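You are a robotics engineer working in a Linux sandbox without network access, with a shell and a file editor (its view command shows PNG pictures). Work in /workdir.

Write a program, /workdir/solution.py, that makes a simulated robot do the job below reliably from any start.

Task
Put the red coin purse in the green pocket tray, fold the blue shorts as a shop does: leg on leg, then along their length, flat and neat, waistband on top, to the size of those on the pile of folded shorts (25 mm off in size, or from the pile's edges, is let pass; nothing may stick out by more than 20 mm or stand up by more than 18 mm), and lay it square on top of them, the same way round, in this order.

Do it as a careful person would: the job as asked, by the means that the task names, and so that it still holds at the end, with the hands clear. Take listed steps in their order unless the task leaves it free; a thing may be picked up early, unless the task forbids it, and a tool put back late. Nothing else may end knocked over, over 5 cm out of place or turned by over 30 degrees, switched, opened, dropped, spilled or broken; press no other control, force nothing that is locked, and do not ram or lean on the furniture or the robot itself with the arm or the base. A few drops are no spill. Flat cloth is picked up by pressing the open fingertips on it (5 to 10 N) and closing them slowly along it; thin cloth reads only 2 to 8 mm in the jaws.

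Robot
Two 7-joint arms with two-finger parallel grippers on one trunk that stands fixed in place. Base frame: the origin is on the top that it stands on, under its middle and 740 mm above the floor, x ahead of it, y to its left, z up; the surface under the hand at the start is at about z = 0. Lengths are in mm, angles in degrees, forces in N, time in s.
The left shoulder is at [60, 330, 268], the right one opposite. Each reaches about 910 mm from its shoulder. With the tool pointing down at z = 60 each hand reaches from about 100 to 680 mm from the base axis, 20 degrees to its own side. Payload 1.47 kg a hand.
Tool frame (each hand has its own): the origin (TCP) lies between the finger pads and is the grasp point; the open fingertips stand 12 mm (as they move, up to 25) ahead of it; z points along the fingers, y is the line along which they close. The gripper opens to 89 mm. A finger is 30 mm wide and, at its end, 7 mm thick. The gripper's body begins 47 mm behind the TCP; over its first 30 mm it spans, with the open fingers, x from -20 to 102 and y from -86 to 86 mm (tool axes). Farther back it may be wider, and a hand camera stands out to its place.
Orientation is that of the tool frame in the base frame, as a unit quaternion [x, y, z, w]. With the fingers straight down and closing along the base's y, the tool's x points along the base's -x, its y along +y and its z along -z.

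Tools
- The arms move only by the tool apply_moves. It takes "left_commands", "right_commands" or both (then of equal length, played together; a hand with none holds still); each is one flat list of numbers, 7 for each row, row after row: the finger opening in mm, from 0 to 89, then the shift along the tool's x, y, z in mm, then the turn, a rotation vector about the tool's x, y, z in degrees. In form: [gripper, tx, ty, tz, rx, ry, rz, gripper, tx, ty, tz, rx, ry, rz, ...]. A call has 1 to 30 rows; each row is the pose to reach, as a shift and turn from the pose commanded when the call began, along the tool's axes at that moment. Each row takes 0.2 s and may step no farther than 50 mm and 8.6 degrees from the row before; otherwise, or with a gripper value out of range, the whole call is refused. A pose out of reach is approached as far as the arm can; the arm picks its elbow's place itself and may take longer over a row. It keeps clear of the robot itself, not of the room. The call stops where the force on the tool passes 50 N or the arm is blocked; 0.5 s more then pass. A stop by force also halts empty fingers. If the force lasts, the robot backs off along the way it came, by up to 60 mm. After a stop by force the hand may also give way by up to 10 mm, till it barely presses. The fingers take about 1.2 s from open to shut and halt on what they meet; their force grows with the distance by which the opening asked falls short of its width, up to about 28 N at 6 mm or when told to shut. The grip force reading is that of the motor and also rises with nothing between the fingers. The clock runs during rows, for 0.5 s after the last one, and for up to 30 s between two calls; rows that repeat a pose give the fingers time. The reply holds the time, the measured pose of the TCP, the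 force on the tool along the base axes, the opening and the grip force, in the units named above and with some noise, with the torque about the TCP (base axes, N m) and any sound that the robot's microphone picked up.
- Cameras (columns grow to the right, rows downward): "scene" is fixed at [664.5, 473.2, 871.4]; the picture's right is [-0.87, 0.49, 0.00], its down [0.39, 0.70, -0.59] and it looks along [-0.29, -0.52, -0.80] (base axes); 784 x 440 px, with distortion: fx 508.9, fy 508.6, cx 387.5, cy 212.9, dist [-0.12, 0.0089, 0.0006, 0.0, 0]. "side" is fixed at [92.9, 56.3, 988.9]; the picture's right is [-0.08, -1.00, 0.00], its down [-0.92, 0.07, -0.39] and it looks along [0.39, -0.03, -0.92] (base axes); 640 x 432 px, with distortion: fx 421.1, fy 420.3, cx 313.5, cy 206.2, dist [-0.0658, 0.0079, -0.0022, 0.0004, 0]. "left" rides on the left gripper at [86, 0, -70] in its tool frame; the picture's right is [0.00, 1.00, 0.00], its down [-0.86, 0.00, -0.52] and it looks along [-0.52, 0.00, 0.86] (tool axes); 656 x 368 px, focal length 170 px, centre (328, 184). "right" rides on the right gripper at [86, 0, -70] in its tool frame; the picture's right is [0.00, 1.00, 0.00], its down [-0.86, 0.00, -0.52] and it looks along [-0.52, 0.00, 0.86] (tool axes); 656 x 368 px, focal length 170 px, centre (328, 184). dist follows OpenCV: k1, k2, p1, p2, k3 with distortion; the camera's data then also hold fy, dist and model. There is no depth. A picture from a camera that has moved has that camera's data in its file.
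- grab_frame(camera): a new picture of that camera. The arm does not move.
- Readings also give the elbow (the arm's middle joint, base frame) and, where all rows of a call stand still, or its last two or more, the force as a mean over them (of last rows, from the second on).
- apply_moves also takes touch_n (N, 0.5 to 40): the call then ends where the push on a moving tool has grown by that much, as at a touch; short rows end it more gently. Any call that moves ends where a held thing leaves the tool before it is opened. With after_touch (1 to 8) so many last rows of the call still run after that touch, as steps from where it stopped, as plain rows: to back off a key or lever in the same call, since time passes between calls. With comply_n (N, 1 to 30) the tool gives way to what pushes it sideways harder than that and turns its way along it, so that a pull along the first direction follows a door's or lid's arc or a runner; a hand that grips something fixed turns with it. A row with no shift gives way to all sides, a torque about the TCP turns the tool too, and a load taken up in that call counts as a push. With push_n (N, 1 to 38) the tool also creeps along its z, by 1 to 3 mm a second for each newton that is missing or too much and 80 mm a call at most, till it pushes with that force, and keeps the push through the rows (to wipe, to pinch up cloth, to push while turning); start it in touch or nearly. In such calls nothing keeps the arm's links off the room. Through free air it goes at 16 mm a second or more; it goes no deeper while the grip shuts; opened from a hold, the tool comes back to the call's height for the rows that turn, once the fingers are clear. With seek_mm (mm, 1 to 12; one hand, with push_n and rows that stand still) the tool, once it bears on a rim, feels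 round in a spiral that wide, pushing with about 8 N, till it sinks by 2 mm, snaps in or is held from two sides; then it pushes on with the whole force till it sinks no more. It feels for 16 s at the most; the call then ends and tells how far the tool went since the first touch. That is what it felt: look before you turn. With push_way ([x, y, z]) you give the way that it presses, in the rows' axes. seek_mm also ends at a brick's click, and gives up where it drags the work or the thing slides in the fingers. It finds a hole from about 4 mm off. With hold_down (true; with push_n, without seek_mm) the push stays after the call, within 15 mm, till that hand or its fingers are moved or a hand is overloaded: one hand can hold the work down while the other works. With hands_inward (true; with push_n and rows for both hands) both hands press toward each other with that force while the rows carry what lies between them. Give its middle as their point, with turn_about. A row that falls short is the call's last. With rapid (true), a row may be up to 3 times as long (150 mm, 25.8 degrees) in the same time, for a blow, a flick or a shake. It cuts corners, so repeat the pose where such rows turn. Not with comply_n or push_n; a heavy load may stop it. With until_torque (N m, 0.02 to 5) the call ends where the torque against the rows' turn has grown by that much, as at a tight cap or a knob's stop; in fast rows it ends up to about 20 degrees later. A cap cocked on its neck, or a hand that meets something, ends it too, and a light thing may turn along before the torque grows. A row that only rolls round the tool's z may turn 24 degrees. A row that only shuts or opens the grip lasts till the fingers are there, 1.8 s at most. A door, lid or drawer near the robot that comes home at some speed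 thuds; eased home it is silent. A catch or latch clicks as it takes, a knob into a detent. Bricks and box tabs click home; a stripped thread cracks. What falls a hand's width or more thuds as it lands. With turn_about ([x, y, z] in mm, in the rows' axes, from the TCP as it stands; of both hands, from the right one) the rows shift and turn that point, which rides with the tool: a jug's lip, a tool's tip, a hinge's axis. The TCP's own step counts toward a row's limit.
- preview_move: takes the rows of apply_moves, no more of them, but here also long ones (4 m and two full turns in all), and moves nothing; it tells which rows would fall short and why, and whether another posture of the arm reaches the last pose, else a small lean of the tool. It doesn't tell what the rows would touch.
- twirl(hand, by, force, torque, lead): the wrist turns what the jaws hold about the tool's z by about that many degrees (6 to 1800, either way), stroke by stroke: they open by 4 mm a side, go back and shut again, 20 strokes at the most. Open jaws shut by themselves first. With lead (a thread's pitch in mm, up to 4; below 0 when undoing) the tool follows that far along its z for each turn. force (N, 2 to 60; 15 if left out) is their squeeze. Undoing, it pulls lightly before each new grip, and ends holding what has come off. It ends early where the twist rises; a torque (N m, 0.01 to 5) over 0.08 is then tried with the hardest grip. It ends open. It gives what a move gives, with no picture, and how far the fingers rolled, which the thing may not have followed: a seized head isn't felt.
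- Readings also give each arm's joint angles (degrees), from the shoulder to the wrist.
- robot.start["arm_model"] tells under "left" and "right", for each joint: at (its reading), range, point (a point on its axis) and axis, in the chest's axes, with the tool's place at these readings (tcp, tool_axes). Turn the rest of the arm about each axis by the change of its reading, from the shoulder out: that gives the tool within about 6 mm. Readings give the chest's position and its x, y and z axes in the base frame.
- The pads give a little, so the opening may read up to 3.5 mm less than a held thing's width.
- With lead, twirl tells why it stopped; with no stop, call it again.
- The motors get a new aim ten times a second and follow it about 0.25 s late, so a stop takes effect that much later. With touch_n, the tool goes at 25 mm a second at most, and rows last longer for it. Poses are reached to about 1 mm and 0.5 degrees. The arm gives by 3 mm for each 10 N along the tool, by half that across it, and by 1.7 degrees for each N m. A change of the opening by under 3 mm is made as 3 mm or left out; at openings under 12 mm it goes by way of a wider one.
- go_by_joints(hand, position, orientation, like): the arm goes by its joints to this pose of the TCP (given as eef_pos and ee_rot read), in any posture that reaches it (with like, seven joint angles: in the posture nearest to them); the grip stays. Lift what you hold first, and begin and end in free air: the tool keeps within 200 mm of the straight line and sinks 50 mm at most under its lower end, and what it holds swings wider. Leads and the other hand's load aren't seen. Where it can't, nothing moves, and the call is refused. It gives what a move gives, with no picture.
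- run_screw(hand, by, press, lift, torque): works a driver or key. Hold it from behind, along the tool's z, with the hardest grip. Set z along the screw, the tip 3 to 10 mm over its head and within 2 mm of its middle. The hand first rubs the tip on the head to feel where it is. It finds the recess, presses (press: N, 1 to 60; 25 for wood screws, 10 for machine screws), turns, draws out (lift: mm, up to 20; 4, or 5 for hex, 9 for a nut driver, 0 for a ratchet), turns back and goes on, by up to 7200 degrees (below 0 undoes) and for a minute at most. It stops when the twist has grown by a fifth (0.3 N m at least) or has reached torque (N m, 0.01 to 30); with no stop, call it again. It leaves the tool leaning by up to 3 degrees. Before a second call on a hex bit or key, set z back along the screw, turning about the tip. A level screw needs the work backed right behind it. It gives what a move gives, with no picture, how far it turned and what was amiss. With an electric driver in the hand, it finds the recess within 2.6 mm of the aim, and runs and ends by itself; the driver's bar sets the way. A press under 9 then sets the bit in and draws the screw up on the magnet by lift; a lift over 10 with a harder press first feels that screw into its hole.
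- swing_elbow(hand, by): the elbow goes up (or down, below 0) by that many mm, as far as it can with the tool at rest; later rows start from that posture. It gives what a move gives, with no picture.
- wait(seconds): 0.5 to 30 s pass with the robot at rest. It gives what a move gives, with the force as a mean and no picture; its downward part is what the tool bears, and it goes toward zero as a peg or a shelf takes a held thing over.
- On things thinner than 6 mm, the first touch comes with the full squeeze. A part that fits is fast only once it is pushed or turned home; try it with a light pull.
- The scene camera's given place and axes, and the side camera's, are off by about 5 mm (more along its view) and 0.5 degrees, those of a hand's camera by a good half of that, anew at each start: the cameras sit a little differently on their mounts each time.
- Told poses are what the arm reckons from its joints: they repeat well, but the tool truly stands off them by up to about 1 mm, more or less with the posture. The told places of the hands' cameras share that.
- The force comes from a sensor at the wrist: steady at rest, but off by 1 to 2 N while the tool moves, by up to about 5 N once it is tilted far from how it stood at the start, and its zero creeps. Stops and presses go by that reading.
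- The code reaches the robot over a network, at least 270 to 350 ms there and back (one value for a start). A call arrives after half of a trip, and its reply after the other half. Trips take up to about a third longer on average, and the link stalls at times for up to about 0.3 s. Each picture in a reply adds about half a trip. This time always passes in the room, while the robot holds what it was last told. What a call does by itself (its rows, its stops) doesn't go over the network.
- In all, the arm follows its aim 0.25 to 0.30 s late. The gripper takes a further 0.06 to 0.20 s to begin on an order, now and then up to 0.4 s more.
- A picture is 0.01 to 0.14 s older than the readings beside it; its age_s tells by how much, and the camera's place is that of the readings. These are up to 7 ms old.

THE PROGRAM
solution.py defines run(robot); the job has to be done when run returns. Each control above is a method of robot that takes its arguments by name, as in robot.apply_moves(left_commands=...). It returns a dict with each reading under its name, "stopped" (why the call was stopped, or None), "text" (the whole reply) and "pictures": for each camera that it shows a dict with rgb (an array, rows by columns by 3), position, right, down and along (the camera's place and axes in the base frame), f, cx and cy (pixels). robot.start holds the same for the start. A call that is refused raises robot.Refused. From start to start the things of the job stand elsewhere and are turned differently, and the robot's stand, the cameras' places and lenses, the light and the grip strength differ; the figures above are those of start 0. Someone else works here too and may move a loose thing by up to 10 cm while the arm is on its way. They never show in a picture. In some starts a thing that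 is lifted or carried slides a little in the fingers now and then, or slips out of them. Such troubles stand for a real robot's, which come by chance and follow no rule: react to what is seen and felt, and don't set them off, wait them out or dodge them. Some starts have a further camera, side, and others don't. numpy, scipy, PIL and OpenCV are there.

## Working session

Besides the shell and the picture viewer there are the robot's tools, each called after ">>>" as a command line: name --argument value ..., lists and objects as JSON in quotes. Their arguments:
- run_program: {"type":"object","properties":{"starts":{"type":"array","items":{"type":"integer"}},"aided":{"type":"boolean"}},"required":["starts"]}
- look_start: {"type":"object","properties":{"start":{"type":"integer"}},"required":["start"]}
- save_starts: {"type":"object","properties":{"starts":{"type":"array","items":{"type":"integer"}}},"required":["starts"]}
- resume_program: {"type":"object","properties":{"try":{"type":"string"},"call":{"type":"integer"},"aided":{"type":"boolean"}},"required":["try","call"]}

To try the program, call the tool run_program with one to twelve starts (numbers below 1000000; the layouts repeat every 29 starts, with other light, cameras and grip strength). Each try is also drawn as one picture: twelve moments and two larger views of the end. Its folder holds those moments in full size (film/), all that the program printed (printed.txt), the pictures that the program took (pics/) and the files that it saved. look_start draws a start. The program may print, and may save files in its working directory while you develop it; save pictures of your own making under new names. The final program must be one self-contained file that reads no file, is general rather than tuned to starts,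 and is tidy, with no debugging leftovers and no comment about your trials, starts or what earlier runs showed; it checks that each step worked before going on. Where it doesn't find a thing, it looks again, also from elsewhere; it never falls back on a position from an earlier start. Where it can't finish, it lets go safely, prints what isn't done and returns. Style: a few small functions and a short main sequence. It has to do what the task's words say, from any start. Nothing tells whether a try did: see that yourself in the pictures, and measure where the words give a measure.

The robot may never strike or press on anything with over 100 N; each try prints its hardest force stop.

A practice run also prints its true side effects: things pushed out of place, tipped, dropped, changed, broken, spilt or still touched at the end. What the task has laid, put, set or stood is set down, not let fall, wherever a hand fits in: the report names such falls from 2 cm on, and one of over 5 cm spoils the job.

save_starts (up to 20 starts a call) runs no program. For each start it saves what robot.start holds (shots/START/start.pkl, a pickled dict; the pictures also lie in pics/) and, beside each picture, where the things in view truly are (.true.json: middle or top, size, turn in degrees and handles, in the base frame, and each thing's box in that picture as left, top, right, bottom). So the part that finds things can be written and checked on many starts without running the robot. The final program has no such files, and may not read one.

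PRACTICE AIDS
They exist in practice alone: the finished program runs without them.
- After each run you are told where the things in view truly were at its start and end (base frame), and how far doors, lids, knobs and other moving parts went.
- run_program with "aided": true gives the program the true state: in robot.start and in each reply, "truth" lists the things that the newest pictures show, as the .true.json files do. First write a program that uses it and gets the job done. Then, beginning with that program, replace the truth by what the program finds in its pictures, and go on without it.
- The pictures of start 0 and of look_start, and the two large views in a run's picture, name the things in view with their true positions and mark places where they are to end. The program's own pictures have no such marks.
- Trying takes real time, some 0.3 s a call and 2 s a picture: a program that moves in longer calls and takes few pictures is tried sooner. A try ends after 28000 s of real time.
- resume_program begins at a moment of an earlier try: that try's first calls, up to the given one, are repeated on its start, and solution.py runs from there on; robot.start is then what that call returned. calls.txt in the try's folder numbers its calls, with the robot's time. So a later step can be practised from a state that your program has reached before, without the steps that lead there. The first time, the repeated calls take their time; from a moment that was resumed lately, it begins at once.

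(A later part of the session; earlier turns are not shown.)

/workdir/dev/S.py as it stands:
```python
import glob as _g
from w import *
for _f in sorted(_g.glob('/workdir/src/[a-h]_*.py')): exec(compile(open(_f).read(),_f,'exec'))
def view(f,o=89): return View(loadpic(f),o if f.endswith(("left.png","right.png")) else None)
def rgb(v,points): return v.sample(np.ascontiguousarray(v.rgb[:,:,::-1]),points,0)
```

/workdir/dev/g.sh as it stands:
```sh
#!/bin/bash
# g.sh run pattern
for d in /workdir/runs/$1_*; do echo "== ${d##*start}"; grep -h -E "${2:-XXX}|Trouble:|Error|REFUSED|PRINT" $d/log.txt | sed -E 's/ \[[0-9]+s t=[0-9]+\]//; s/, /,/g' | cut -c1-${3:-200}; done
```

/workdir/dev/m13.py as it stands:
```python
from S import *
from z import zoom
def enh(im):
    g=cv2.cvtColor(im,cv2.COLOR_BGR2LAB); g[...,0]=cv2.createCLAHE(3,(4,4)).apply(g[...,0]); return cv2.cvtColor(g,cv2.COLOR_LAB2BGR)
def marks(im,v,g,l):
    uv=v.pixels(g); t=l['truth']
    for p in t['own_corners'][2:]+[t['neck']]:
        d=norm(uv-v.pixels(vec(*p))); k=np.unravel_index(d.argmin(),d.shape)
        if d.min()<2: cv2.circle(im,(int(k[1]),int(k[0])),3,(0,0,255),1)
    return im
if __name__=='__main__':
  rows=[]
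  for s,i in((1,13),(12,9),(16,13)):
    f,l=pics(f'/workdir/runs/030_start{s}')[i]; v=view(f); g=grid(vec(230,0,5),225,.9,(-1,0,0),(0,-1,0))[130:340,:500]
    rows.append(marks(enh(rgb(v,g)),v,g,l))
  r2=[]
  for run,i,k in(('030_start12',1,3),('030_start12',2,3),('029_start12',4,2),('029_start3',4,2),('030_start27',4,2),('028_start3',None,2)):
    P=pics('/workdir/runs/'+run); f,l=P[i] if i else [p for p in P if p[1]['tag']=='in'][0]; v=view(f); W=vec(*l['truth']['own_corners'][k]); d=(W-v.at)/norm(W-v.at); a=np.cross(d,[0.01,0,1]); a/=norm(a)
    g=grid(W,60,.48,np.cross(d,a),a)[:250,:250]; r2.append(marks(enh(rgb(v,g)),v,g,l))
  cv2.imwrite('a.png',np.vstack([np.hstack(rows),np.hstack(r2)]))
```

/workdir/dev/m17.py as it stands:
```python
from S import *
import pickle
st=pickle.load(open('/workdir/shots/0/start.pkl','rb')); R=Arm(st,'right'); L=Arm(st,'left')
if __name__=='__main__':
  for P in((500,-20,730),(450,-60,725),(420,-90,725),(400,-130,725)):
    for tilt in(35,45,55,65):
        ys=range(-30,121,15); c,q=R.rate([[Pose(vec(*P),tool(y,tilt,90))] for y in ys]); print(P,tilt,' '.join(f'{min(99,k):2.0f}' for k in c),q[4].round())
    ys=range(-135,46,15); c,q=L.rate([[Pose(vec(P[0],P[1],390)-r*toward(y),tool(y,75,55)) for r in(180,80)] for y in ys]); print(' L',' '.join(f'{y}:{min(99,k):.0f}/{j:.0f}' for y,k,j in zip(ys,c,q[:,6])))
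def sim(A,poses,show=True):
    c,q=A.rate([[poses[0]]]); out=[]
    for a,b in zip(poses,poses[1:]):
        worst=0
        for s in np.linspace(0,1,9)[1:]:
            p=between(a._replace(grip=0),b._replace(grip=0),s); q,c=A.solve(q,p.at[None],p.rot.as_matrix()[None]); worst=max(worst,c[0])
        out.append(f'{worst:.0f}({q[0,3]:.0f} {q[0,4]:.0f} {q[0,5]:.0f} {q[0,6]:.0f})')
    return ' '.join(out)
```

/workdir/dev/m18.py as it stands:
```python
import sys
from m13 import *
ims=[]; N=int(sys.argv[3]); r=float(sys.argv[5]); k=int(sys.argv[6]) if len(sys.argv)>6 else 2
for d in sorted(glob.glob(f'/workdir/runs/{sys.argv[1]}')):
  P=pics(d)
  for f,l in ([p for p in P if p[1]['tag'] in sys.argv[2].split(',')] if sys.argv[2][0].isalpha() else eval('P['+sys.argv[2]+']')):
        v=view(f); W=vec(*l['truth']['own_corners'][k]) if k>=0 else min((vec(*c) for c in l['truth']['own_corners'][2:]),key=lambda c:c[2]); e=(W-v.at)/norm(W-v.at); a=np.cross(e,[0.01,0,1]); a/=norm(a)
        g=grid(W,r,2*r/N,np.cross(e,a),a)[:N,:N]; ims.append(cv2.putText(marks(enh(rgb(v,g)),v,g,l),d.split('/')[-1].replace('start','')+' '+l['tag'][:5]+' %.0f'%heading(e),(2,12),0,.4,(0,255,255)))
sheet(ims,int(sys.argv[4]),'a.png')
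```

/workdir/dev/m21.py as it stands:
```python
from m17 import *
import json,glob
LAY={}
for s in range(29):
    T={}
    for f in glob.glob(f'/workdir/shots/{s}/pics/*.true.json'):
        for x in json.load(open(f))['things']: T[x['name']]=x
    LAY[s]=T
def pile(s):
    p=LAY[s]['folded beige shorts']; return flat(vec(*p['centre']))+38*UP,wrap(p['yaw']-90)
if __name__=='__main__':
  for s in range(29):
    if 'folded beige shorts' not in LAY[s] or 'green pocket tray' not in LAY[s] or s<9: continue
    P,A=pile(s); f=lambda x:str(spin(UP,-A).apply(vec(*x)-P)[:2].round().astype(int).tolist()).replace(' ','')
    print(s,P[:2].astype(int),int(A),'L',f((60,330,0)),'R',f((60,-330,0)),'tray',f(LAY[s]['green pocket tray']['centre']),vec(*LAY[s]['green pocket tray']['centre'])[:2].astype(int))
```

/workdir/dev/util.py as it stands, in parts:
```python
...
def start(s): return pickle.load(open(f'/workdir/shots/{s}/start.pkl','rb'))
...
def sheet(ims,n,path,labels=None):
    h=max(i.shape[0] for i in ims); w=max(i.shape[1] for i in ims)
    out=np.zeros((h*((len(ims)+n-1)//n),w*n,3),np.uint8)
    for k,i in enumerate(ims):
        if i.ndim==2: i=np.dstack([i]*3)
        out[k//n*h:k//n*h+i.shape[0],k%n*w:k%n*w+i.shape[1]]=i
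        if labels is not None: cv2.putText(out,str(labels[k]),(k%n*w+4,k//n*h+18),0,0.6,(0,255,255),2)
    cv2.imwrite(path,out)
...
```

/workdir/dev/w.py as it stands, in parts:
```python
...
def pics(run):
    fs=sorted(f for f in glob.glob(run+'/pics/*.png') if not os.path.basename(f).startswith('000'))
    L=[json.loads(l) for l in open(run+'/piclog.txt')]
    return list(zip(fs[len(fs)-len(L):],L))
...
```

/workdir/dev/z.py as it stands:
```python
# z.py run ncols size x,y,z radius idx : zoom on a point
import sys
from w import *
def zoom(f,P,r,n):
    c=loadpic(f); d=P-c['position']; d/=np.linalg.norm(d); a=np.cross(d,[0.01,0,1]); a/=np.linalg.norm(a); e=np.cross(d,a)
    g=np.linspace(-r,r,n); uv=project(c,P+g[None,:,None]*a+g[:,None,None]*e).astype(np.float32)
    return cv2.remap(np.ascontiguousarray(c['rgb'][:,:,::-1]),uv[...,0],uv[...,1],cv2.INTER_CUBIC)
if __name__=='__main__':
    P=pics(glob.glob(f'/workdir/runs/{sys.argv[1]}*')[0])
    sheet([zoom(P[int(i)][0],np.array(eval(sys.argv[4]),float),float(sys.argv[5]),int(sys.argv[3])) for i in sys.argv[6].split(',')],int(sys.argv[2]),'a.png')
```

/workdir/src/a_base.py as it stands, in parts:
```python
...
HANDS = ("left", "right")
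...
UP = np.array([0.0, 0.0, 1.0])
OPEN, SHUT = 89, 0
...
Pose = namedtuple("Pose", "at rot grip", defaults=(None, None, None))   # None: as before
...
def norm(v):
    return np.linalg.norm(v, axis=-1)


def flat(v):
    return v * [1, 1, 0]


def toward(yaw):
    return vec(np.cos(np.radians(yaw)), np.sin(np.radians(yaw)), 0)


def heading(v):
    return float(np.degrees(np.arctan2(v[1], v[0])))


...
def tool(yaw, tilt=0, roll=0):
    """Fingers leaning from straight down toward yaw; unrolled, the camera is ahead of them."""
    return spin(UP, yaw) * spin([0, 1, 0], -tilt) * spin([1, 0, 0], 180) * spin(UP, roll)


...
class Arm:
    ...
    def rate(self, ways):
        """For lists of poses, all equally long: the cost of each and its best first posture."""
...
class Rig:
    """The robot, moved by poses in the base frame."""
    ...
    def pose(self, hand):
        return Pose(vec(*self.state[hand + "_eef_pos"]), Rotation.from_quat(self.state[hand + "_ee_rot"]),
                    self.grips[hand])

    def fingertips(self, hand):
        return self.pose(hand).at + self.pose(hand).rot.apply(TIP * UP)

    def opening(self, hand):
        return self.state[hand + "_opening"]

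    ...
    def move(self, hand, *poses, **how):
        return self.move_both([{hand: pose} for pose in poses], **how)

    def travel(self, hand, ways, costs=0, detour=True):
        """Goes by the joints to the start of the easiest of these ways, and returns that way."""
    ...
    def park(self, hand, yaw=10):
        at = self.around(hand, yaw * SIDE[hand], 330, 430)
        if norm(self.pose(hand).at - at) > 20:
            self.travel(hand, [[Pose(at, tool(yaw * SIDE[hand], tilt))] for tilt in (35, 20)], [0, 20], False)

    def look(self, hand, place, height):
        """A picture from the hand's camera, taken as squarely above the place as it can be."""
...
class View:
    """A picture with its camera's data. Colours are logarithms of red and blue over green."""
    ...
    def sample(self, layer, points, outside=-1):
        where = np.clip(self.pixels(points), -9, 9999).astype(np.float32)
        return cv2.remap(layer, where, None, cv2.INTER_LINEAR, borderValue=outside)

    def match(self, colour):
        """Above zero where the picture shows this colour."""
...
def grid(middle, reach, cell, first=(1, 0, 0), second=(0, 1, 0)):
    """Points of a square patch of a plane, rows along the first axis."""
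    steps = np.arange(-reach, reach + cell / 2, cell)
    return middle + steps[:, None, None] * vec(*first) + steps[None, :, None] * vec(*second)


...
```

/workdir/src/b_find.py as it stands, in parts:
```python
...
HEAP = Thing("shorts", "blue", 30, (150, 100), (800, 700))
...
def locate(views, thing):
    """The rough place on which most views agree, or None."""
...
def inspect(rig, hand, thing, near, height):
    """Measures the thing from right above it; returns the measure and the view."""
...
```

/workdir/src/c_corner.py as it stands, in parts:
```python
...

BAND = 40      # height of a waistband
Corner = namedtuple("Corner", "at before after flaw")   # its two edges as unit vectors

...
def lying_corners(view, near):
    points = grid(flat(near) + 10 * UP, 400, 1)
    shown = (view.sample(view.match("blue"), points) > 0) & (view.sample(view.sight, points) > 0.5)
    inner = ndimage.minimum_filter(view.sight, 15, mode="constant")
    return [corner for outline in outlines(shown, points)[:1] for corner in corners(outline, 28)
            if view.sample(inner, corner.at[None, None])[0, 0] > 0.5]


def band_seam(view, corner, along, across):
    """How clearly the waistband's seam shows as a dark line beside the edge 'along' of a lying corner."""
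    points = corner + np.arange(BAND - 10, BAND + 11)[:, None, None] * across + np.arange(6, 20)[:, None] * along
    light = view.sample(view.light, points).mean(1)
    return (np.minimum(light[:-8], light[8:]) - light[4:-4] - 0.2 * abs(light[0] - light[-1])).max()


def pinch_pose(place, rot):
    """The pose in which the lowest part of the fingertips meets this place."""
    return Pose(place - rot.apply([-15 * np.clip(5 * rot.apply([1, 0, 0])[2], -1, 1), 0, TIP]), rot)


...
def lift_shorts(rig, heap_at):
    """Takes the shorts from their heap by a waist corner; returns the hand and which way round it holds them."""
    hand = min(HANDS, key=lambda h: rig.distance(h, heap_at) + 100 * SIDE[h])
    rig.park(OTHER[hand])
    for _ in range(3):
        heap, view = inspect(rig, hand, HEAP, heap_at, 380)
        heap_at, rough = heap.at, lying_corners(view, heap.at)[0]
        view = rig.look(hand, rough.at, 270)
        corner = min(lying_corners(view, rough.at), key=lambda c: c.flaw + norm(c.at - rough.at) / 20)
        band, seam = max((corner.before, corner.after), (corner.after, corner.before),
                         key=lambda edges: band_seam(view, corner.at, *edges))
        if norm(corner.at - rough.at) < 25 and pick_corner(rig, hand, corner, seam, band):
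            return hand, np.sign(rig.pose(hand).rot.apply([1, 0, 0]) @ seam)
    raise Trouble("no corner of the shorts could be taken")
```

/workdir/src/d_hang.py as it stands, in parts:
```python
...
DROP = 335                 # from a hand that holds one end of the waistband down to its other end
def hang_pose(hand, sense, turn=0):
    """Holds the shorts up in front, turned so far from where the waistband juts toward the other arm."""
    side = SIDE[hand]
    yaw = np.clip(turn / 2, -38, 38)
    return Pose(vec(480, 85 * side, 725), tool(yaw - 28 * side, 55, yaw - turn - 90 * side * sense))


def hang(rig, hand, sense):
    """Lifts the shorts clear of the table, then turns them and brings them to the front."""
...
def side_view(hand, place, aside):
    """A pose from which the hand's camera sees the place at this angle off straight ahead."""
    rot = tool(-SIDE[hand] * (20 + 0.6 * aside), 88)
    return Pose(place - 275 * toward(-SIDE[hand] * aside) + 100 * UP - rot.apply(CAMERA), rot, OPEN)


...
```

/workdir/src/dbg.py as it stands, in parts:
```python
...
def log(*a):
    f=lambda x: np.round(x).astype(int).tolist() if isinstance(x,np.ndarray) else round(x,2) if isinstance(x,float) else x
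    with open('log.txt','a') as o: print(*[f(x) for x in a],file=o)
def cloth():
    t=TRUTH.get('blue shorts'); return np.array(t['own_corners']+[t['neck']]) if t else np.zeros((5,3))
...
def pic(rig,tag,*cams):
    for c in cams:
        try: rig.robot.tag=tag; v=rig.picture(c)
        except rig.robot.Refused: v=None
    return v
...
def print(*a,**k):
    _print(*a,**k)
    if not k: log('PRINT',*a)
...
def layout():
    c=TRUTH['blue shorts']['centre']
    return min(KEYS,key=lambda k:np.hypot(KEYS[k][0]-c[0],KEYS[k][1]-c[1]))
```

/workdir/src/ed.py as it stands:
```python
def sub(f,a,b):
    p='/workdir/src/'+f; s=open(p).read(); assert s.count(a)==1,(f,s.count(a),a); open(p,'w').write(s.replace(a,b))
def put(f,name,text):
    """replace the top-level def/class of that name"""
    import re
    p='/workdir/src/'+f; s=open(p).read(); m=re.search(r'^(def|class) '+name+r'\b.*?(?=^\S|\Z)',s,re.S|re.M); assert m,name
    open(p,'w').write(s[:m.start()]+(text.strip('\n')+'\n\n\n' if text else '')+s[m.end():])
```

```bash
cd /workdir/dev; cat > m23.py <<'E'
from m21 import *
def corner(s):
    c=np.array(LAY[s]['blue shorts']['own_corners']); return flat(c[3]),heading(c[2]-c[3]),np.sign(np.cross(c[2]-c[3],c[0]-c[3])[2])
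if __name__=='__main__':
  _,a12,_=corner(12)
  for s in range(29):
    W,a,sg=corner(s); band=toward(-7+a-a12); seam=toward(-97+a-a12); out=[]
    for nm,A in(('R',R),('L',L)):
        if norm(flat(W-A.shoulder))>800: continue
        ways=[]; T=(55,45,30,15,0)
        for turn in(0,180):
          for tilt in T:
            r=tool(heading(seam),tilt,turn); P=[pinch_pose(W+15*seam+(b-18)*band+z*UP,r) for b,z in((-14,110),(-14,11),(50,5),(50,120))]; ways.append(P)
        c,q=A.rate(ways); out.append(nm+' '+' '.join('%2.0f'%min(k,99) for k in c))
    print(s,W[:2].astype(int),int(heading(seam)),int(sg),' | '.join(out))
E
python3 m23.py
```

```text
0 [ 592 -266] -23 -1 R  3  2  2  1  1 80 41  2  1  1 | L  2  1 13 99 99 78 39 12 99 99
1 [ 208 -336] -82 -1 R 41 64 99 99 99 81 59 99 99 99 | L 75 71 67 69 63 99 82 67 77 99
2 [ 237 -455] -80 -1 R 99 99 99 99 17 99 99 36 14 14
3 [ 325 -671] -77 -1 R  2  4  2  1  0 80 41  2  1  4
4 [ 324 -600] -78 -1 R  8  5  2  1  0 79 41  2  2  1
5 [ 542 -229] -48 -1 R  2  2  2  1  0 79 41  2  1  0 | L  1  2  1  1 99 80 40  3 17 99
6 [ 228 -547] -100 -1 R 99 34  8  4  0 99 43  7  4  1
7 [ 258 -581] -80 -1 R 97 14  4  1  0 79 41  4  2  2
8 [ 247 -432] -96 -1 R 16 21 99 99 99 79 42 99 99 99 | L 17 17 17 99 99 99 60 23 99 99
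9 [ 171 -597] -74 -1 R 99 99 12  1  0 99 99 10  5  8
10 [ 282 -555] -88 -1 R 16  7  2  1  0 79 41  2  1  1
11 [ 229 -598] -75 -1 R 31 20  5  1  0 81 43  5  3 13
12 [ 302 -475] -97 -1 R 10  2  1  2  0 79 40  2  2  1
13 [ 349 -478] -82 -1 R 12  2  2  1  0 79 41  2  1  1
14 [ 589 -246] -33 -1 R  2  2  2  1  1 79 41  2  1  0 | L  1  0  1 99 99 79 39  4 99 99
15 [ 201 -637] -73 -1 R 99 39  2  1  0 99 55 19 10 99
16 [737 212] 13 -1 L  2  1  1  1  1 80 39  1  1  2
17 [ 169 -453] -74 -1 R 99 99 99 99 99 99 99 99 99 99 | L 99 99 99 99 99 99 99 99 99 99
18 [ 575 -230] -43 -1 R  2  2  2  1  0 79 41  2  1  0 | L  1  1  1 68 99 80 40  4 89 99
19 [ 203 -583] -102 -1 R 99 92  6  1  0 99 86  6  1  1
20 [ 229 -552] -94 -1 R 99 99  8  3  0 99 99  8  3  1
21 [ 295 -606] -84 -1 R  9  5  2  1  0 79 41  2  1  1
22 [ 238 -546] -96 -1 R 99 48  7  3  0 99 43  7  3  1
23 [ 602 -249] -30 -1 R  2  2  2  1  1 79 41  2  1  0 | L  1  1  1 99 99 79 39  1 99 99
24 [ 206 -587] -79 -1 R 99 99  8  1  0 99 99  8  2  5
25 [ 331 -551] -72 -1 R 17  5  2  1  0 79 41  2  1  1
26 [ 210 -494] -89 -1 R 99 99 99 99  9 99 99 33 16  9
27 [  80 -483] -135 -1 R 99 99 99 99 99 99 99 99 62 99
28 [ 314 -513] -82 -1 R 15  5  2  1  0 79 41  2  1  1
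```

```bash
cd /workdir/src; cat > x4.py <<'E'
PATHS=[[(-14,11),(10,11),(36,7),(48,7)],[(-14,11),(10,11),(36,9),(48,9)],[(-14,13),(10,13),(36,11),(48,10)],[(-14,15),(10,15),(36,12),(48,10)]]
VAR={12:(0,45),13:(1,45),10:(2,45),25:(3,45),3:(1,0),4:(2,0),7:(2,30),9:(1,30),21:(2,-25)}
def run(robot):
    rig=Rig(robot); k,tilt=VAR[layout()]; h,o='right','left'; w=44
    views=[View(p,rig.opening(n) if n in HANDS else None) for n,p in robot.start['pictures'].items()]
    rig.park(o)
    heap,view=inspect(rig,h,HEAP,locate(views,HEAP),380); rough=lying_corners(view,heap.at)[0]
    view=rig.look(h,rough.at,270); c=min(lying_corners(view,rough.at),key=lambda c:c.flaw+norm(c.at-rough.at)/20)
    band,seam=max((c.before,c.after),(c.after,c.before),key=lambda E:band_seam(view,c.at,*E))
    n=np.cross(seam,UP); band=n*np.sign(n@band); W=lambda:np.array([(cloth()[3]-flat(c.at))@d for d in(band,seam,UP)]); ws=[W()]
    r=tool(heading(seam)+180*(tilt<0),abs(tilt)); P=[pinch_pose(flat(c.at)+15*seam+(b-w/2)*band+z*UP,r) for b,z in PATHS[k]]
    rig.travel(h,[[Pose(P[0].at+120*UP,r),P[0]]])
    rig.move(h,Pose(P[0].at+40*UP,r,w),Pose(),Pose()); rig.move(h,P[0],Pose(),*P[1:3],step=5); pic(rig,'a',h); ws.append(W())
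    rig.move(h,P[3],step=5); pic(rig,'a2',h); ws.append(W())
    rig.move(h,Pose(P[-1].at-20*UP),step=5,touch_n=4); dz=P[-1].at[2]-rig.pose(h).at[2]
    rig.move(h,Pose(),Pose(grip=w/2),Pose(grip=SHUT),push_n=7)
    rig.move(h,Pose(P[-1].at+120*UP)); pic(rig,'b',h); p=rig.pose(h); w2=p.rot.inv().apply(cloth()[3]-p.at)
    rig.travel(o,[[side_view(o,hang_pose(h,1).at-DROP*UP,75)]])
    hang(rig,h,1 if tilt>=0 else -1); pic(rig,'on',o); c=cloth()
    log('VAR',k,tilt,*ws,int(dz),w2,rig.opening(h),'CW2',int(norm(c[4]-c[2])),'az',int(heading(c[2]-rig.fingertips(h))),int(c[2][2]))
E
./mk x4.py
```

```text
(no output)
```

>>> run_program --starts '[12,13,10,25,3,4,7,9,21]' --aided true

```text
start 12: the program ran to its end; ended at 44 s after 21 calls; force stops 0; side effects: din shorts is still touched; picture: runs/057_start12/film.png
truly, at the start (base frame, mm): red coin purse middle [381.0, -217.0, 10.0], turned 143.0 degrees; din dish top [463.0, -66.0, 4.0], turned 125.0 degrees; blue shorts middle [375.0, -540.0, 34.0], its own corners (two of the hem, then the upper outer ends) [[389.0, -584.0, 1.0], [496.0, -511.0, 1.0], [442.0, -422.0, 5.0], [302.0, -475.0, 2.0]], the middle of its top edge [429.0, -484.0, 1.0], 18% lying open; green pocket tray middle [463.0, -66.0, 11.0], turned 125.0 degrees; folded beige shorts middle [666.0, -202.0, 30.0], turned 48.0 degrees; folded grey shorts middle [688.0, -206.0, 14.0], turned 46.0 degrees; linen board middle [670.0, -201.0, 3.0], turned 47.0 degrees
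truly, at the end (base frame, mm): red coin purse middle [381.0, -217.0, 10.0], turned 143.0 degrees; din dish top [463.0, -66.0, 4.0], turned 125.0 degrees; blue shorts middle [491.0, -66.0, 385.0], its own corners (two of the hem, then the upper outer ends) [[398.0, -76.0, 269.0], [531.0, -11.0, 44.0], [456.0, 29.0, 351.0], [477.0, -64.0, 720.0]], the middle of its top edge [443.0, -20.0, 533.0], 11% lying open; green pocket tray middle [463.0, -66.0, 11.0], turned 125.0 degrees

start 13: the program ran to its end; ended at 45 s after 21 calls; force stops 0; side effects: din shorts is still touched; picture: runs/057_start13/film.png
truly, at the start (base frame, mm): red coin purse middle [415.0, -291.0, 10.0], turned 158.0 degrees; din dish top [471.0, -53.0, 4.0], turned 143.0 degrees; blue shorts middle [437.0, -523.0, 34.0], its own corners (two of the hem, then the upper outer ends) [[461.0, -562.0, 1.0], [547.0, -464.0, 1.0], [472.0, -391.0, 6.0], [349.0, -478.0, 2.0]], the middle of its top edge [476.0, -455.0, 1.0], 18% lying open; green pocket tray middle [471.0, -53.0, 11.0], turned 143.0 degrees; folded beige shorts middle [655.0, -219.0, 30.0], turned 46.0 degrees; folded grey shorts middle [678.0, -222.0, 14.0], turned 44.0 degrees; linen board middle [660.0, -218.0, 3.0], turned 45.0 degrees
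truly, at the end (base frame, mm): red coin purse middle [415.0, -291.0, 10.0], turned 158.0 degrees; din dish top [471.0, -53.0, 4.0], turned 143.0 degrees; blue shorts middle [492.0, -65.0, 384.0], its own corners (two of the hem, then the upper outer ends) [[400.0, -67.0, 267.0], [534.0, -8.0, 44.0], [464.0, 31.0, 350.0], [477.0, -63.0, 719.0]], the middle of its top edge [447.0, -18.0, 531.0], 11% lying open; green pocket tray middle [471.0, -53.0, 11.0], turned 143.0 degrees

start 10: the program ran to its end; ended at 47 s after 22 calls; force stops 0; side effects: din shorts is still touched; picture: runs/057_start10/film.png
truly, at the start (base frame, mm): red coin purse middle [333.0, -242.0, 10.0], turned 104.0 degrees; din dish top [441.0, -101.0, 4.0], turned 135.0 degrees; blue shorts middle [365.0, -608.0, 34.0], its own corners (two of the hem, then the upper outer ends) [[386.0, -650.0, 1.0], [480.0, -561.0, 1.0], [413.0, -481.0, 5.0], [282.0, -555.0, 2.0]], the middle of its top edge [410.0, -545.0, 1.0], 18% lying open; green pocket tray middle [441.0, -101.0, 11.0], turned 135.0 degrees; folded beige shorts middle [632.0, -239.0, 30.0], turned 47.0 degrees; folded grey shorts middle [655.0, -242.0, 14.0], turned 44.0 degrees; linen board middle [637.0, -238.0, 3.0], turned 46.0 degrees
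truly, at the end (base frame, mm): red coin purse middle [333.0, -242.0, 10.0], turned 104.0 degrees; din dish top [441.0, -101.0, 4.0], turned 135.0 degrees; blue shorts middle [493.0, -59.0, 383.0], its own corners (two of the hem, then the upper outer ends) [[403.0, -78.0, 266.0], [540.0, 13.0, 45.0], [432.0, 34.0, 353.0], [476.0, -63.0, 719.0]], the middle of its top edge [435.0, -23.0, 532.0], 11% lying open

start 25: the program ran to its end; ended at 51 s after 22 calls; force stops 0; side effects: din shorts is still touched; picture: runs/057_start25/film.png
truly, at the start (base frame, mm): red coin purse middle [386.0, -302.0, 10.0], turned 113.0 degrees; din dish top [471.0, -113.0, 4.0], turned 142.0 degrees; blue shorts middle [425.0, -581.0, 34.0], its own corners (two of the hem, then the upper outer ends) [[456.0, -615.0, 1.0], [523.0, -504.0, 1.0], [437.0, -445.0, 5.0], [331.0, -551.0, 2.0]], the middle of its top edge [451.0, -507.0, 1.0], 18% lying open; green pocket tray middle [471.0, -113.0, 11.0], turned 142.0 degrees
truly, at the end (base frame, mm): red coin purse middle [386.0, -302.0, 10.0], turned 113.0 degrees; din dish top [471.0, -113.0, 4.0], turned 142.0 degrees; blue shorts middle [492.0, -57.0, 391.0], its own corners (two of the hem, then the upper outer ends) [[408.0, -76.0, 276.0], [528.0, 20.0, 53.0], [436.0, 30.0, 355.0], [468.0, -60.0, 717.0]], the middle of its top edge [437.0, -22.0, 532.0], 11% lying open

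start 3: the program ran to its end; ended at 46 s after 22 calls; force stops 0; side effects: din shorts is still touched; picture: runs/057_start3/film.png
truly, at the start (base frame, mm): red coin purse middle [383.0, -444.0, 10.0], turned 132.0 degrees; din dish top [454.0, -200.0, 4.0], turned 131.0 degrees; blue shorts middle [416.0, -709.0, 34.0], its own corners (two of the hem, then the upper outer ends) [[444.0, -746.0, 1.0], [520.0, -640.0, 1.0], [440.0, -575.0, 5.0], [325.0, -671.0, 2.0]], the middle of its top edge [448.0, -638.0, 1.0], 18% lying open; green pocket tray middle [454.0, -200.0, 11.0], turned 131.0 degrees; folded beige shorts middle [655.0, -358.0, 30.0], turned 43.0 degrees; folded grey shorts middle [677.0, -365.0, 14.0], turned 41.0 degrees; linen board middle [660.0, -357.0, 3.0], turned 42.0 degrees
truly, at the end (base frame, mm): red coin purse middle [383.0, -444.0, 10.0], turned 132.0 degrees; din dish top [454.0, -200.0, 4.0], turned 131.0 degrees; blue shorts middle [501.0, -67.0, 379.0], its own corners (two of the hem, then the upper outer ends) [[411.0, -55.0, 262.0], [566.0, -15.0, 39.0], [481.0, 39.0, 348.0], [489.0, -65.0, 712.0]], the middle of its top edge [463.0, -17.0, 528.0], 11% lying open

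start 4: the program ran to its end; ended at 48 s after 22 calls; force stops 0; side effects: din shorts is still touched; picture: runs/057_start4/film.png
truly, at the start (base frame, mm): red coin purse middle [362.0, -324.0, 10.0], turned 133.0 degrees; din dish top [521.0, -79.0, 4.0], turned 148.0 degrees; blue shorts middle [415.0, -639.0, 34.0], its own corners (two of the hem, then the upper outer ends) [[443.0, -676.0, 1.0], [520.0, -571.0, 1.0], [440.0, -505.0, 5.0], [324.0, -600.0, 2.0]], the middle of its top edge [448.0, -568.0, 1.0], 18% lying open; green pocket tray middle [521.0, -79.0, 11.0], turned 148.0 degrees; folded beige shorts middle [664.0, -282.0, 30.0], turned 49.0 degrees; folded grey shorts middle [685.0, -285.0, 14.0], turned 47.0 degrees; linen board middle [669.0, -280.0, 3.0], turned 48.0 degrees
truly, at the end (base frame, mm): red coin purse middle [362.0, -324.0, 10.0], turned 133.0 degrees; din dish top [521.0, -79.0, 4.0], turned 148.0 degrees; blue shorts middle [500.0, -76.0, 399.0], its own corners (two of the hem, then the upper outer ends) [[432.0, -69.0, 252.0], [477.0, -151.0, 78.0], [487.0, 30.0, 424.0], [472.0, -47.0, 702.0]], the middle of its top edge [422.0, -11.0, 513.0], 12% lying open

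start 7: the program ran to its end; ended at 48 s after 22 calls; force stops 0; side effects: din shorts is still touched; picture: runs/057_start7/film.png
truly, at the start (base frame, mm): red coin purse middle [340.0, -341.0, 10.0], turned 115.0 degrees; din dish top [422.0, -88.0, 4.0], turned 152.0 degrees; blue shorts middle [347.0, -622.0, 34.0], its own corners (two of the hem, then the upper outer ends) [[373.0, -660.0, 1.0], [454.0, -559.0, 1.0], [377.0, -489.0, 5.0], [258.0, -581.0, 2.0]], the middle of its top edge [383.0, -552.0, 1.0], 18% lying open; green pocket tray middle [422.0, -88.0, 11.0], turned 152.0 degrees; folded beige shorts middle [586.0, -278.0, 30.0], turned 45.0 degrees; folded grey shorts middle [609.0, -282.0, 14.0], turned 42.0 degrees; linen board middle [591.0, -276.0, 3.0], turned 44.0 degrees
truly, at the end (base frame, mm): red coin purse middle [340.0, -341.0, 10.0], turned 115.0 degrees; din dish top [422.0, -88.0, 4.0], turned 152.0 degrees; blue shorts middle [498.0, -67.0, 393.0], its own corners (two of the hem, then the upper outer ends) [[435.0, -12.0, 288.0], [577.0, -34.0, 53.0], [511.0, 31.0, 346.0], [473.0, -57.0, 709.0]], the middle of its top edge [476.0, -8.0, 527.0], 11% lying open; green pocket tray middle [422.0, -88.0, 11.0], turned 152.0 degrees

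start 9: the program ran to its end; ended at 15 s after 8 calls; force stops 0; side effects: none; picture: runs/057_start9/film.png
truly, at the start (base frame, mm): red coin purse middle [280.0, -371.0, 10.0], turned 152.0 degrees; din dish top [370.0, -146.0, 4.0], turned 143.0 degrees; blue shorts middle [264.0, -629.0, 34.0], its own corners (two of the hem, then the upper outer ends) [[294.0, -665.0, 1.0], [364.0, -555.0, 1.0], [279.0, -494.0, 5.0], [171.0, -597.0, 2.0]], the middle of its top edge [292.0, -556.0, 1.0], 18% lying open; green pocket tray middle [370.0, -146.0, 11.0], turned 143.0 degrees
truly, at the end (base frame, mm): red coin purse middle [280.0, -371.0, 10.0], turned 152.0 degrees; din dish top [370.0, -146.0, 4.0], turned 143.0 degrees; blue shorts middle [264.0, -629.0, 34.0], its own corners (two of the hem, then the upper outer ends) [[294.0, -665.0, 1.0], [364.0, -555.0, 1.0], [279.0, -494.0, 5.0], [171.0, -597.0, 2.0]], the middle of its top edge [292.0, -556.0, 1.0], 18% lying open; folded beige shorts middle [551.0, -325.0, 30.0], turned 44.0 degrees

start 21: the program ran to its end; ended at 50 s after 22 calls; force stops 0; side effects: din shorts is still touched; picture: runs/057_start21/film.png
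truly, at the start (base frame, mm): red coin purse middle [379.0, -389.0, 10.0], turned 129.0 degrees; din dish top [498.0, -175.0, 4.0], turned 130.0 degrees; blue shorts middle [380.0, -654.0, 34.0], its own corners (two of the hem, then the upper outer ends) [[403.0, -695.0, 1.0], [492.0, -600.0, 1.0], [420.0, -524.0, 5.0], [295.0, -606.0, 2.0]], the middle of its top edge [421.0, -588.0, 1.0], 18% lying open; green pocket tray middle [498.0, -175.0, 11.0], turned 130.0 degrees; folded beige shorts middle [653.0, -359.0, 30.0], turned 49.0 degrees; folded grey shorts middle [674.0, -362.0, 14.0], turned 46.0 degrees; linen board middle [657.0, -357.0, 3.0], turned 47.0 degrees
truly, at the end (base frame, mm): red coin purse middle [379.0, -389.0, 10.0], turned 129.0 degrees; din dish top [498.0, -175.0, 4.0], turned 130.0 degrees; blue shorts middle [506.0, -94.0, 387.0], its own corners (two of the hem, then the upper outer ends) [[486.0, -18.0, 271.0], [578.0, -105.0, 48.0], [586.0, -52.0, 344.0], [499.0, -68.0, 706.0]], the middle of its top edge [541.0, -44.0, 527.0], 11% lying open
```

```bash
cd /workdir/dev; ./g.sh 057 "^VAR" | paste - - ; python3 m18.py '057_*' a2,b 160 9 45 3
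```

```text
== 10	VAR 2 45 [9,4,2] [32,0,7] [43,-1,6] 7 [-21,1,8] 2.0 CW2 187 az 116 353
== 12	VAR 0 45 [12,4,2] [30,0,8] [43,-2,7] 5 [-19,0,7] 2.0 CW2 188 az 114 352
== 13	VAR 1 45 [9,3,2] [30,0,8] [43,-2,6] 6 [-20,0,8] 2.0 CW2 187 az 111 351
== 21	VAR 2 -25 [11,2,2] [34,-1,8] [45,-4,6] 7 [6,-1,29] 1.9 CW2 189 az 10 345
== 25	VAR 3 45 [11,0,2] [32,-4,8] [43,-6,6] 7 [-29,0,4] 2.0 CW2 183 az 119 356
== 3	VAR 1 0 [12,2,2] [27,1,7] [40,1,8] 5 [-15,0,19] 2.0 CW2 189 az 94 348
== 4	VAR 2 0 [2,10,2] [8,6,2] [17,3,2] 6 [-11,-17,29] 2.7 CW2 115 az 103 423
== 7	VAR 2 30 [7,3,2] [30,-1,8] [41,-1,6] 6 [-29,5,16] 2.0 CW2 187 az 82 347
== 9	#6 run REFUSED it found no way there; nothing moved right [131,-621,159] [-106,-65,44,177,65,42,-43]
#8 run REFUSED it found no way there; nothing moved right [131,-621,159] [-106,-65,44,177,65,42,-43]	<run_path>.Trouble: the right arm found no way
```

View /workdir/dev/a.png

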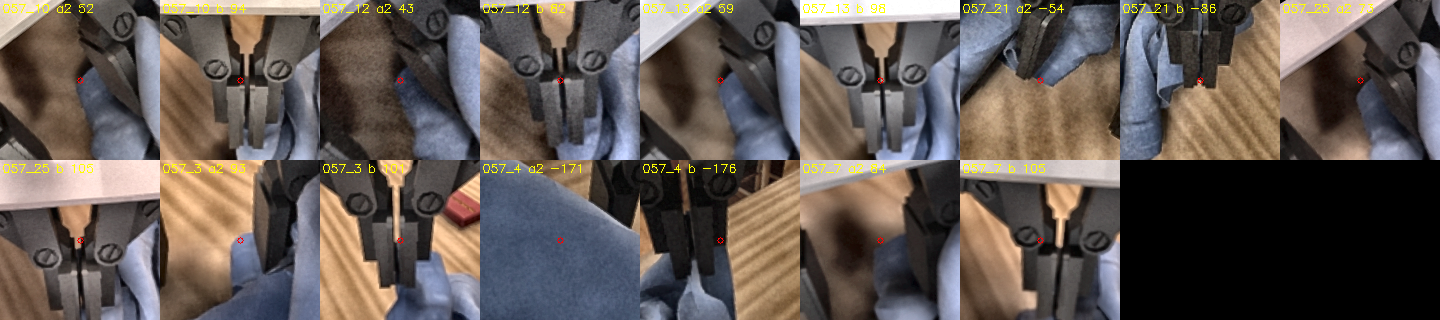

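```bash
cd /workdir/dev; cat w.py | cut -c1-200; cat > m24.py <<'E'
from m13 import *
import pickle
data=[]
for d in sorted(glob.glob('/workdir/runs/0*')):
    if not os.path.exists(d+'/piclog.txt'): continue
    try: P=pics(d)
    except Exception: continue
    for f,l in P:
        t=l.get('truth')
        if not t or l['cam'] not in HANDS or abs(t['top_z']-115)>3: continue
        c=np.array(t['own_corners'])
        if c[:,2].max()>8 or abs(norm(c[2]-c[3])-150)>3: continue
        v=view(f,l[l['cam']+'_opening']); dist=norm(v.at-c[3])
        if dist>420: continue
        cs=[k for k in lying_corners(v,c[3]) if norm(flat(k.at-c[3]))<22]
        if not cs: continue
        k=cs[0]; b=toward(heading(c[2]-c[3])-28); band,seam=(k.before,k.after) if k.before@b>k.after@b else (k.after,k.before)
        data.append((f,l[l['cam']+'_opening'],k.at,band,seam,dist,band_seam(v,k.at,band,seam),band_seam(v,k.at,seam,band),c[3]))
pickle.dump(data,open('corner_data.pkl','wb'))
for lo,hi in((0,200),(200,260),(260,330),(330,420)):
    D=[x for x in data if lo<=x[5]<hi]; m=np.array([x[6]-x[7] for x in D]); print(lo,hi,len(D),(m<0).sum(),np.round(np.percentile(m,[0,10,50]),3) if len(D) else '')
bad=sorted([x for x in data if x[5]<330],key=lambda x:x[6]-x[7]); ims=[]; seen=set()
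for f,o,at,band,seam,dist,a,b,W in bad:
    s=f.split('start')[1].split('/')[0]
    if s in seen: continue
    seen.add(s); v=view(f,o); n=np.cross(UP,seam); g=grid(at+45*seam+45*n,70,.6,seam,n)[:230,:230]; ims.append(cv2.putText(enh(rgb(v,g)),f'{s} {dist:.0f} {a:.3f} {b:.3f}',(2,12),0,.4,(0,255,255)))
sheet(ims[:6],6,'a.png')
E
python3 m24.py
```

```text
#!/usr/bin/env python3
# w.py run ncols size starts(comma or all) picidx(slice or comma or tag)  -> crops round the cloth with the true corners
import sys
from util import *
def pics(run):
    fs=sorted(f for f in glob.glob(run+'/pics/*.png') if not os.path.basename(f).startswith('000'))
    L=[json.loads(l) for l in open(run+'/piclog.txt')]
    return list(zip(fs[len(fs)-len(L):],L))
def crop(f,l,size,mark=True):
    c=loadpic(f); im=c['rgb'][:,:,::-1]; t=l['truth']; Hh,Ww=size
    if t:
        P=np.array(t['own_corners']+[t['neck']]); uv=project(c,np.array(list(P)+t['corners']+[t['centre']])); cen=np.array(t['centre'])
    else: uv=np.array([[0,0],[im.shape[1],im.shape[0]]]); cen=c['position']+c['along']*300
    d=project(c,cen+[3,0,10])-project(c,cen); a=np.degrees(np.arctan2(d[1],d[0]))+90
    a=round(a/90)*90
    q=np.clip(uv,0,[im.shape[1],im.shape[0]]); mid=(q.min(0)+q.max(0))/2; ext=np.ptp(q,axis=0)*1.1+40
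    if a%180: ext=ext[::-1]
    M=cv2.getRotationMatrix2D(tuple(map(float,mid)),a,min(Ww/ext[0],Hh/ext[1])); M[:,2]+=np.array([Ww,Hh])/2-mid
    o=cv2.warpAffine(np.ascontiguousarray(im),M,(Ww,Hh),flags=cv2.INTER_CUBIC)
    o=(255*(o/255.)**.75).astype(np.uint8)
    if t and mark:
        for n,p in zip(['H0','H1','W2','W3','C'],uv@M[:,:2].T+M[:,2]):
            if abs(p).max()<5000: p=tuple(int(v) for v in p); cv2.circle(o,p,2,(0,0,255),-1); cv2.putText(o,n,(p[0]+4,p[1]),0,.4,(0,255,0),1)
    return o
if __name__=='__main__':
    n=int(sys.argv[2]); size=tuple(map(int,sys.argv[3].split('x')))[::-1]; ims=[];lab=[]
    runs=sorted(glob.glob(f'/workdir/runs/{sys.argv[1]}_*')) if sys.argv[4]=='all' else [glob.glob(f'/workdir/runs/{sys.argv[1]}_start{s}')[0] for s in sys.argv[4].split(',')]
    for run in runs:
        P=pics(run); k=sys.argv[5]
        idx=range(len(P))[slice(*[int(v) if v else None for v in k.split(':')])] if ':' in k else [i for v in k.split(',') for i in([int(v)%len(P)] if v.lstrip('-').isdigit() else [j for j in range(le
        for i in idx: ims.append(crop(*P[i],size)); lab.append(run.split('start')[1]+':'+str(i)+' '+P[i][1]['tag'])
    sheet(ims,n,'/workdir/dev/a.png',lab)
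0 200 1 0 [0.087 0.087 0.087]
200 260 56 17 [-0.287 -0.12   0.079]
260 330 66 15 [-1.04  -0.109  0.08 ]
330 420 29 2 [-0.051  0.018  0.037]
```

View /workdir/dev/a.png

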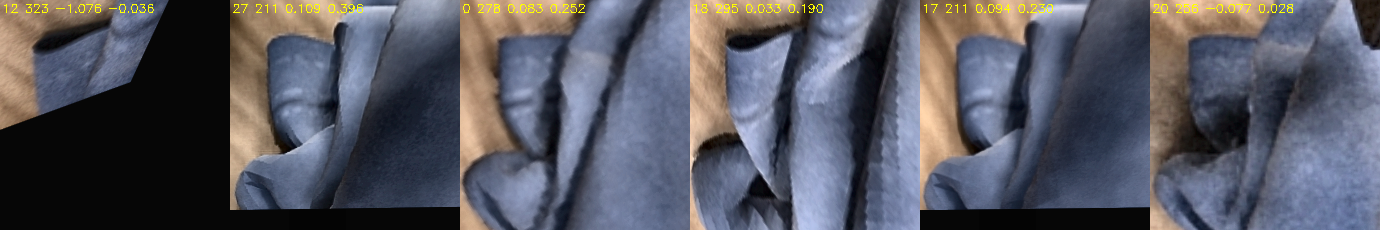

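```bash
cd /workdir/dev; cat > m25.py <<'E'
from m13 import *
import pickle
data=pickle.load(open('corner_data.pkl','rb')); rows=[]; import matplotlib; matplotlib.use('Agg'); import matplotlib.pyplot as plt
fig,ax=plt.subplots(1,3,figsize=(13,3))
for f,o,at,band,seam,dist,a,b,W in data:
    v=view(f,o); e=(v.at-W)/dist
    if dist<240 or e[2]<.88: continue
    pr=[]
    for k,(al,ac) in enumerate(((band,seam),(seam,band))):
        pts=at+np.arange(0,75)[:,None,None]*ac+np.arange(6,20)[:,None]*al
        if v.sample(v.sight,pts).min()<.5: break
        p=v.sample(v.light,pts).mean(1); pr.append(p); ax[k].plot(p-p[15:25].mean(),lw=.4); ax[k].set_ylim(-1.5,.6)
    else:
        L=[]
        for al,ac in((band,seam),(seam,band)):
            pts=at+np.arange(0,120)[:,None,None]*al-np.arange(6,14)[:,None]*ac
            L.append((v.sample(v.match('blue'),pts)>0).mean(1).__gt__(.5).argmax())
        rows.append(L)
rows=np.array(rows); ax[2].scatter(*rows.T,s=6); plt.tight_layout(); plt.savefig('a.png',dpi=80); print(len(rows))
E
python3 m25.py
```

```text
Traceback (most recent call last):
  File "/workdir/dev/m25.py", line 3, in <module>
    data=pickle.load(open('corner_data.pkl','rb')); rows=[]; import matplotlib; matplotlib.use('Agg'); import matplotlib.pyplot as plt
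                                                             ^^^^^^^^^^^^^^^^^
ModuleNotFoundError: No module named 'matplotlib'
```

View /workdir/dev/a.png

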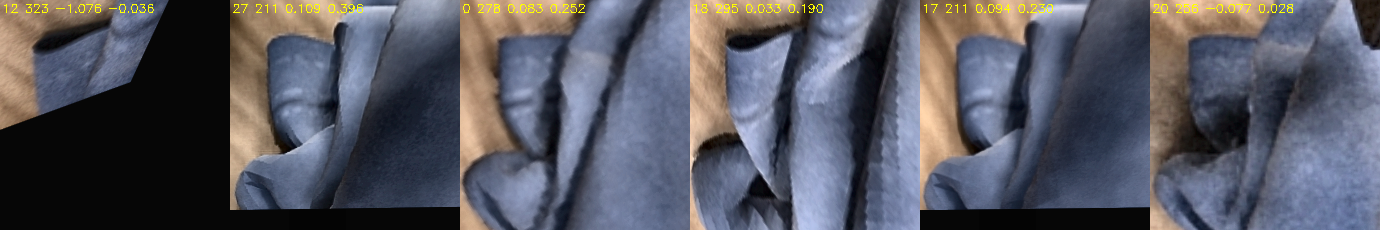

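```bash
cd /workdir/dev; cat > m25.py <<'E'
from m13 import *
import pickle
data=pickle.load(open('corner_data.pkl','rb')); rows=[]; im=np.full((240,840,3),255,np.uint8); rng=np.random.default_rng(0)
for f,o,at,band,seam,dist,a,b,W in data:
    v=view(f,o); e=(v.at-W)/dist
    if dist<240 or e[2]<.88: continue
    col=rng.integers(0,200,3).tolist()
    for k,(al,ac) in enumerate(((band,seam),(seam,band))):
        pts=at+np.arange(0,75)[:,None,None]*ac+np.arange(6,20)[:,None]*al
        if v.sample(v.sight,pts).min()<.5: break
        p=v.sample(v.light,pts).mean(1); cv2.polylines(im,[np.c_[k*300+4*np.arange(75),70-100*(p-p[15:25].mean())].astype(np.int32)],0,col)
    else:
        L=[]
        for al,ac in((band,seam),(seam,band)):
            pts=at+np.arange(0,120)[:,None,None]*al-np.arange(6,14)[:,None]*ac
            L.append((v.sample(v.match('blue'),pts)>0).mean(1).__gt__(.5).argmax())
        rows.append(L); cv2.circle(im,(600+2*int(L[0]),240-2*int(L[1])),2,col,-1)
cv2.line(im,(600,240),(840,0),(0,0,0)); cv2.imwrite('a.png',im); print(len(rows))
E
python3 m25.py
```

```text
129
```

View /workdir/dev/a.png

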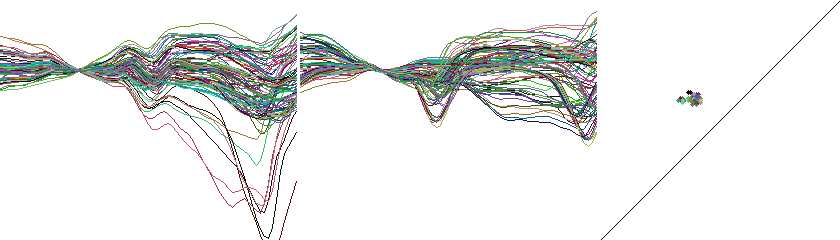

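```bash
cd /workdir/src; python3 - <<'E'
from ed import *
put('c_corner.py','band_seam','''
def free_run(view, corner, along, across):
    """How far the edge 'along' of a lying corner runs before other cloth crosses it."""
    beside = corner + np.arange(120)[:, None, None] * along - np.arange(6, 14)[:, None] * across
    return np.append((view.sample(view.match("blue"), beside) > 0).mean(1) > 0.5, True).argmax()
''')
sub('c_corner.py','band_seam(view, corner.at','free_run(view, corner.at')
sub('c_corner.py','BAND = 40      # height of a waistband\n','')
E
cat > x4.py <<'E'
VAR={12:(0,44,40),13:(0,50,40),10:(0,58,40),25:(1,22,40),3:(0,50,0),4:(0,50,20),7:(1,22,20),21:(1,30,20)}
def run(robot):
    rig=Rig(robot); k,b1,tilt=VAR[layout()]; h,o='right','left'; w=44
    views=[View(p,rig.opening(n) if n in HANDS else None) for n,p in robot.start['pictures'].items()]
    rig.park(o)
    heap,view=inspect(rig,h,HEAP,locate(views,HEAP),380); rough=lying_corners(view,heap.at)[0]
    view=rig.look(h,rough.at,270); c=min(lying_corners(view,rough.at),key=lambda c:c.flaw+norm(c.at-rough.at)/20)
    band,seam=min((c.before,c.after),(c.after,c.before),key=lambda E:free_run(view,c.at,*E))
    n=np.cross(seam,UP); band=n*np.sign(n@band); W=lambda:np.array([(cloth()[3]-flat(c.at))@d for d in(band,seam,UP)]); ws=[W()]
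    r=tool(heading(seam)+180*(tilt<0),abs(tilt)); P=lambda b,z:pinch_pose(flat(c.at)+18*seam+(b-w/2)*band+z*UP,r)
    rig.travel(h,[[P(-14,130),P(-14,12)]])
    rig.move(h,P(-14,50)._replace(grip=w),Pose(),Pose()); rig.move(h,P(-14,12),Pose(),P(10,12),P(34,9),step=5)
    if k:
        rig.move(h,P(34,-10),step=5,touch_n=3); rig.move(h,Pose(rig.pose(h).at-32*band),step=5,push_n=5); rig.move(h,P(2,26),step=5)
    else: rig.move(h,P(34,26),step=5)
    rig.move(h,P(b1,26),step=5); pic(rig,'a',h); ws.append(W())
    rig.move(h,P(b1,-10),step=5,touch_n=4); pic(rig,'a2',h); ws.append(W())
    rig.move(h,Pose(),Pose(grip=w/2),Pose(grip=SHUT),push_n=7)
    rig.move(h,P(b1,130)); pic(rig,'b',h); p=rig.pose(h); w2=p.rot.inv().apply(cloth()[3]-p.at)
    rig.travel(o,[[side_view(o,hang_pose(h,1).at-DROP*UP,75)]])
    hang(rig,h,1 if tilt>=0 else -1); pic(rig,'on',o); c=cloth()
    log('VAR',k,b1,tilt,*ws,w2,rig.opening(h),'CW2',int(norm(c[4]-c[2])),'az',int(heading(c[2]-rig.fingertips(h))),int(c[2][2]))
E
sed -i 's/band, seam = max((corner.before/band, seam = min((corner.before/' c_corner.py
./mk x4.py
```

```text
(no output)
```

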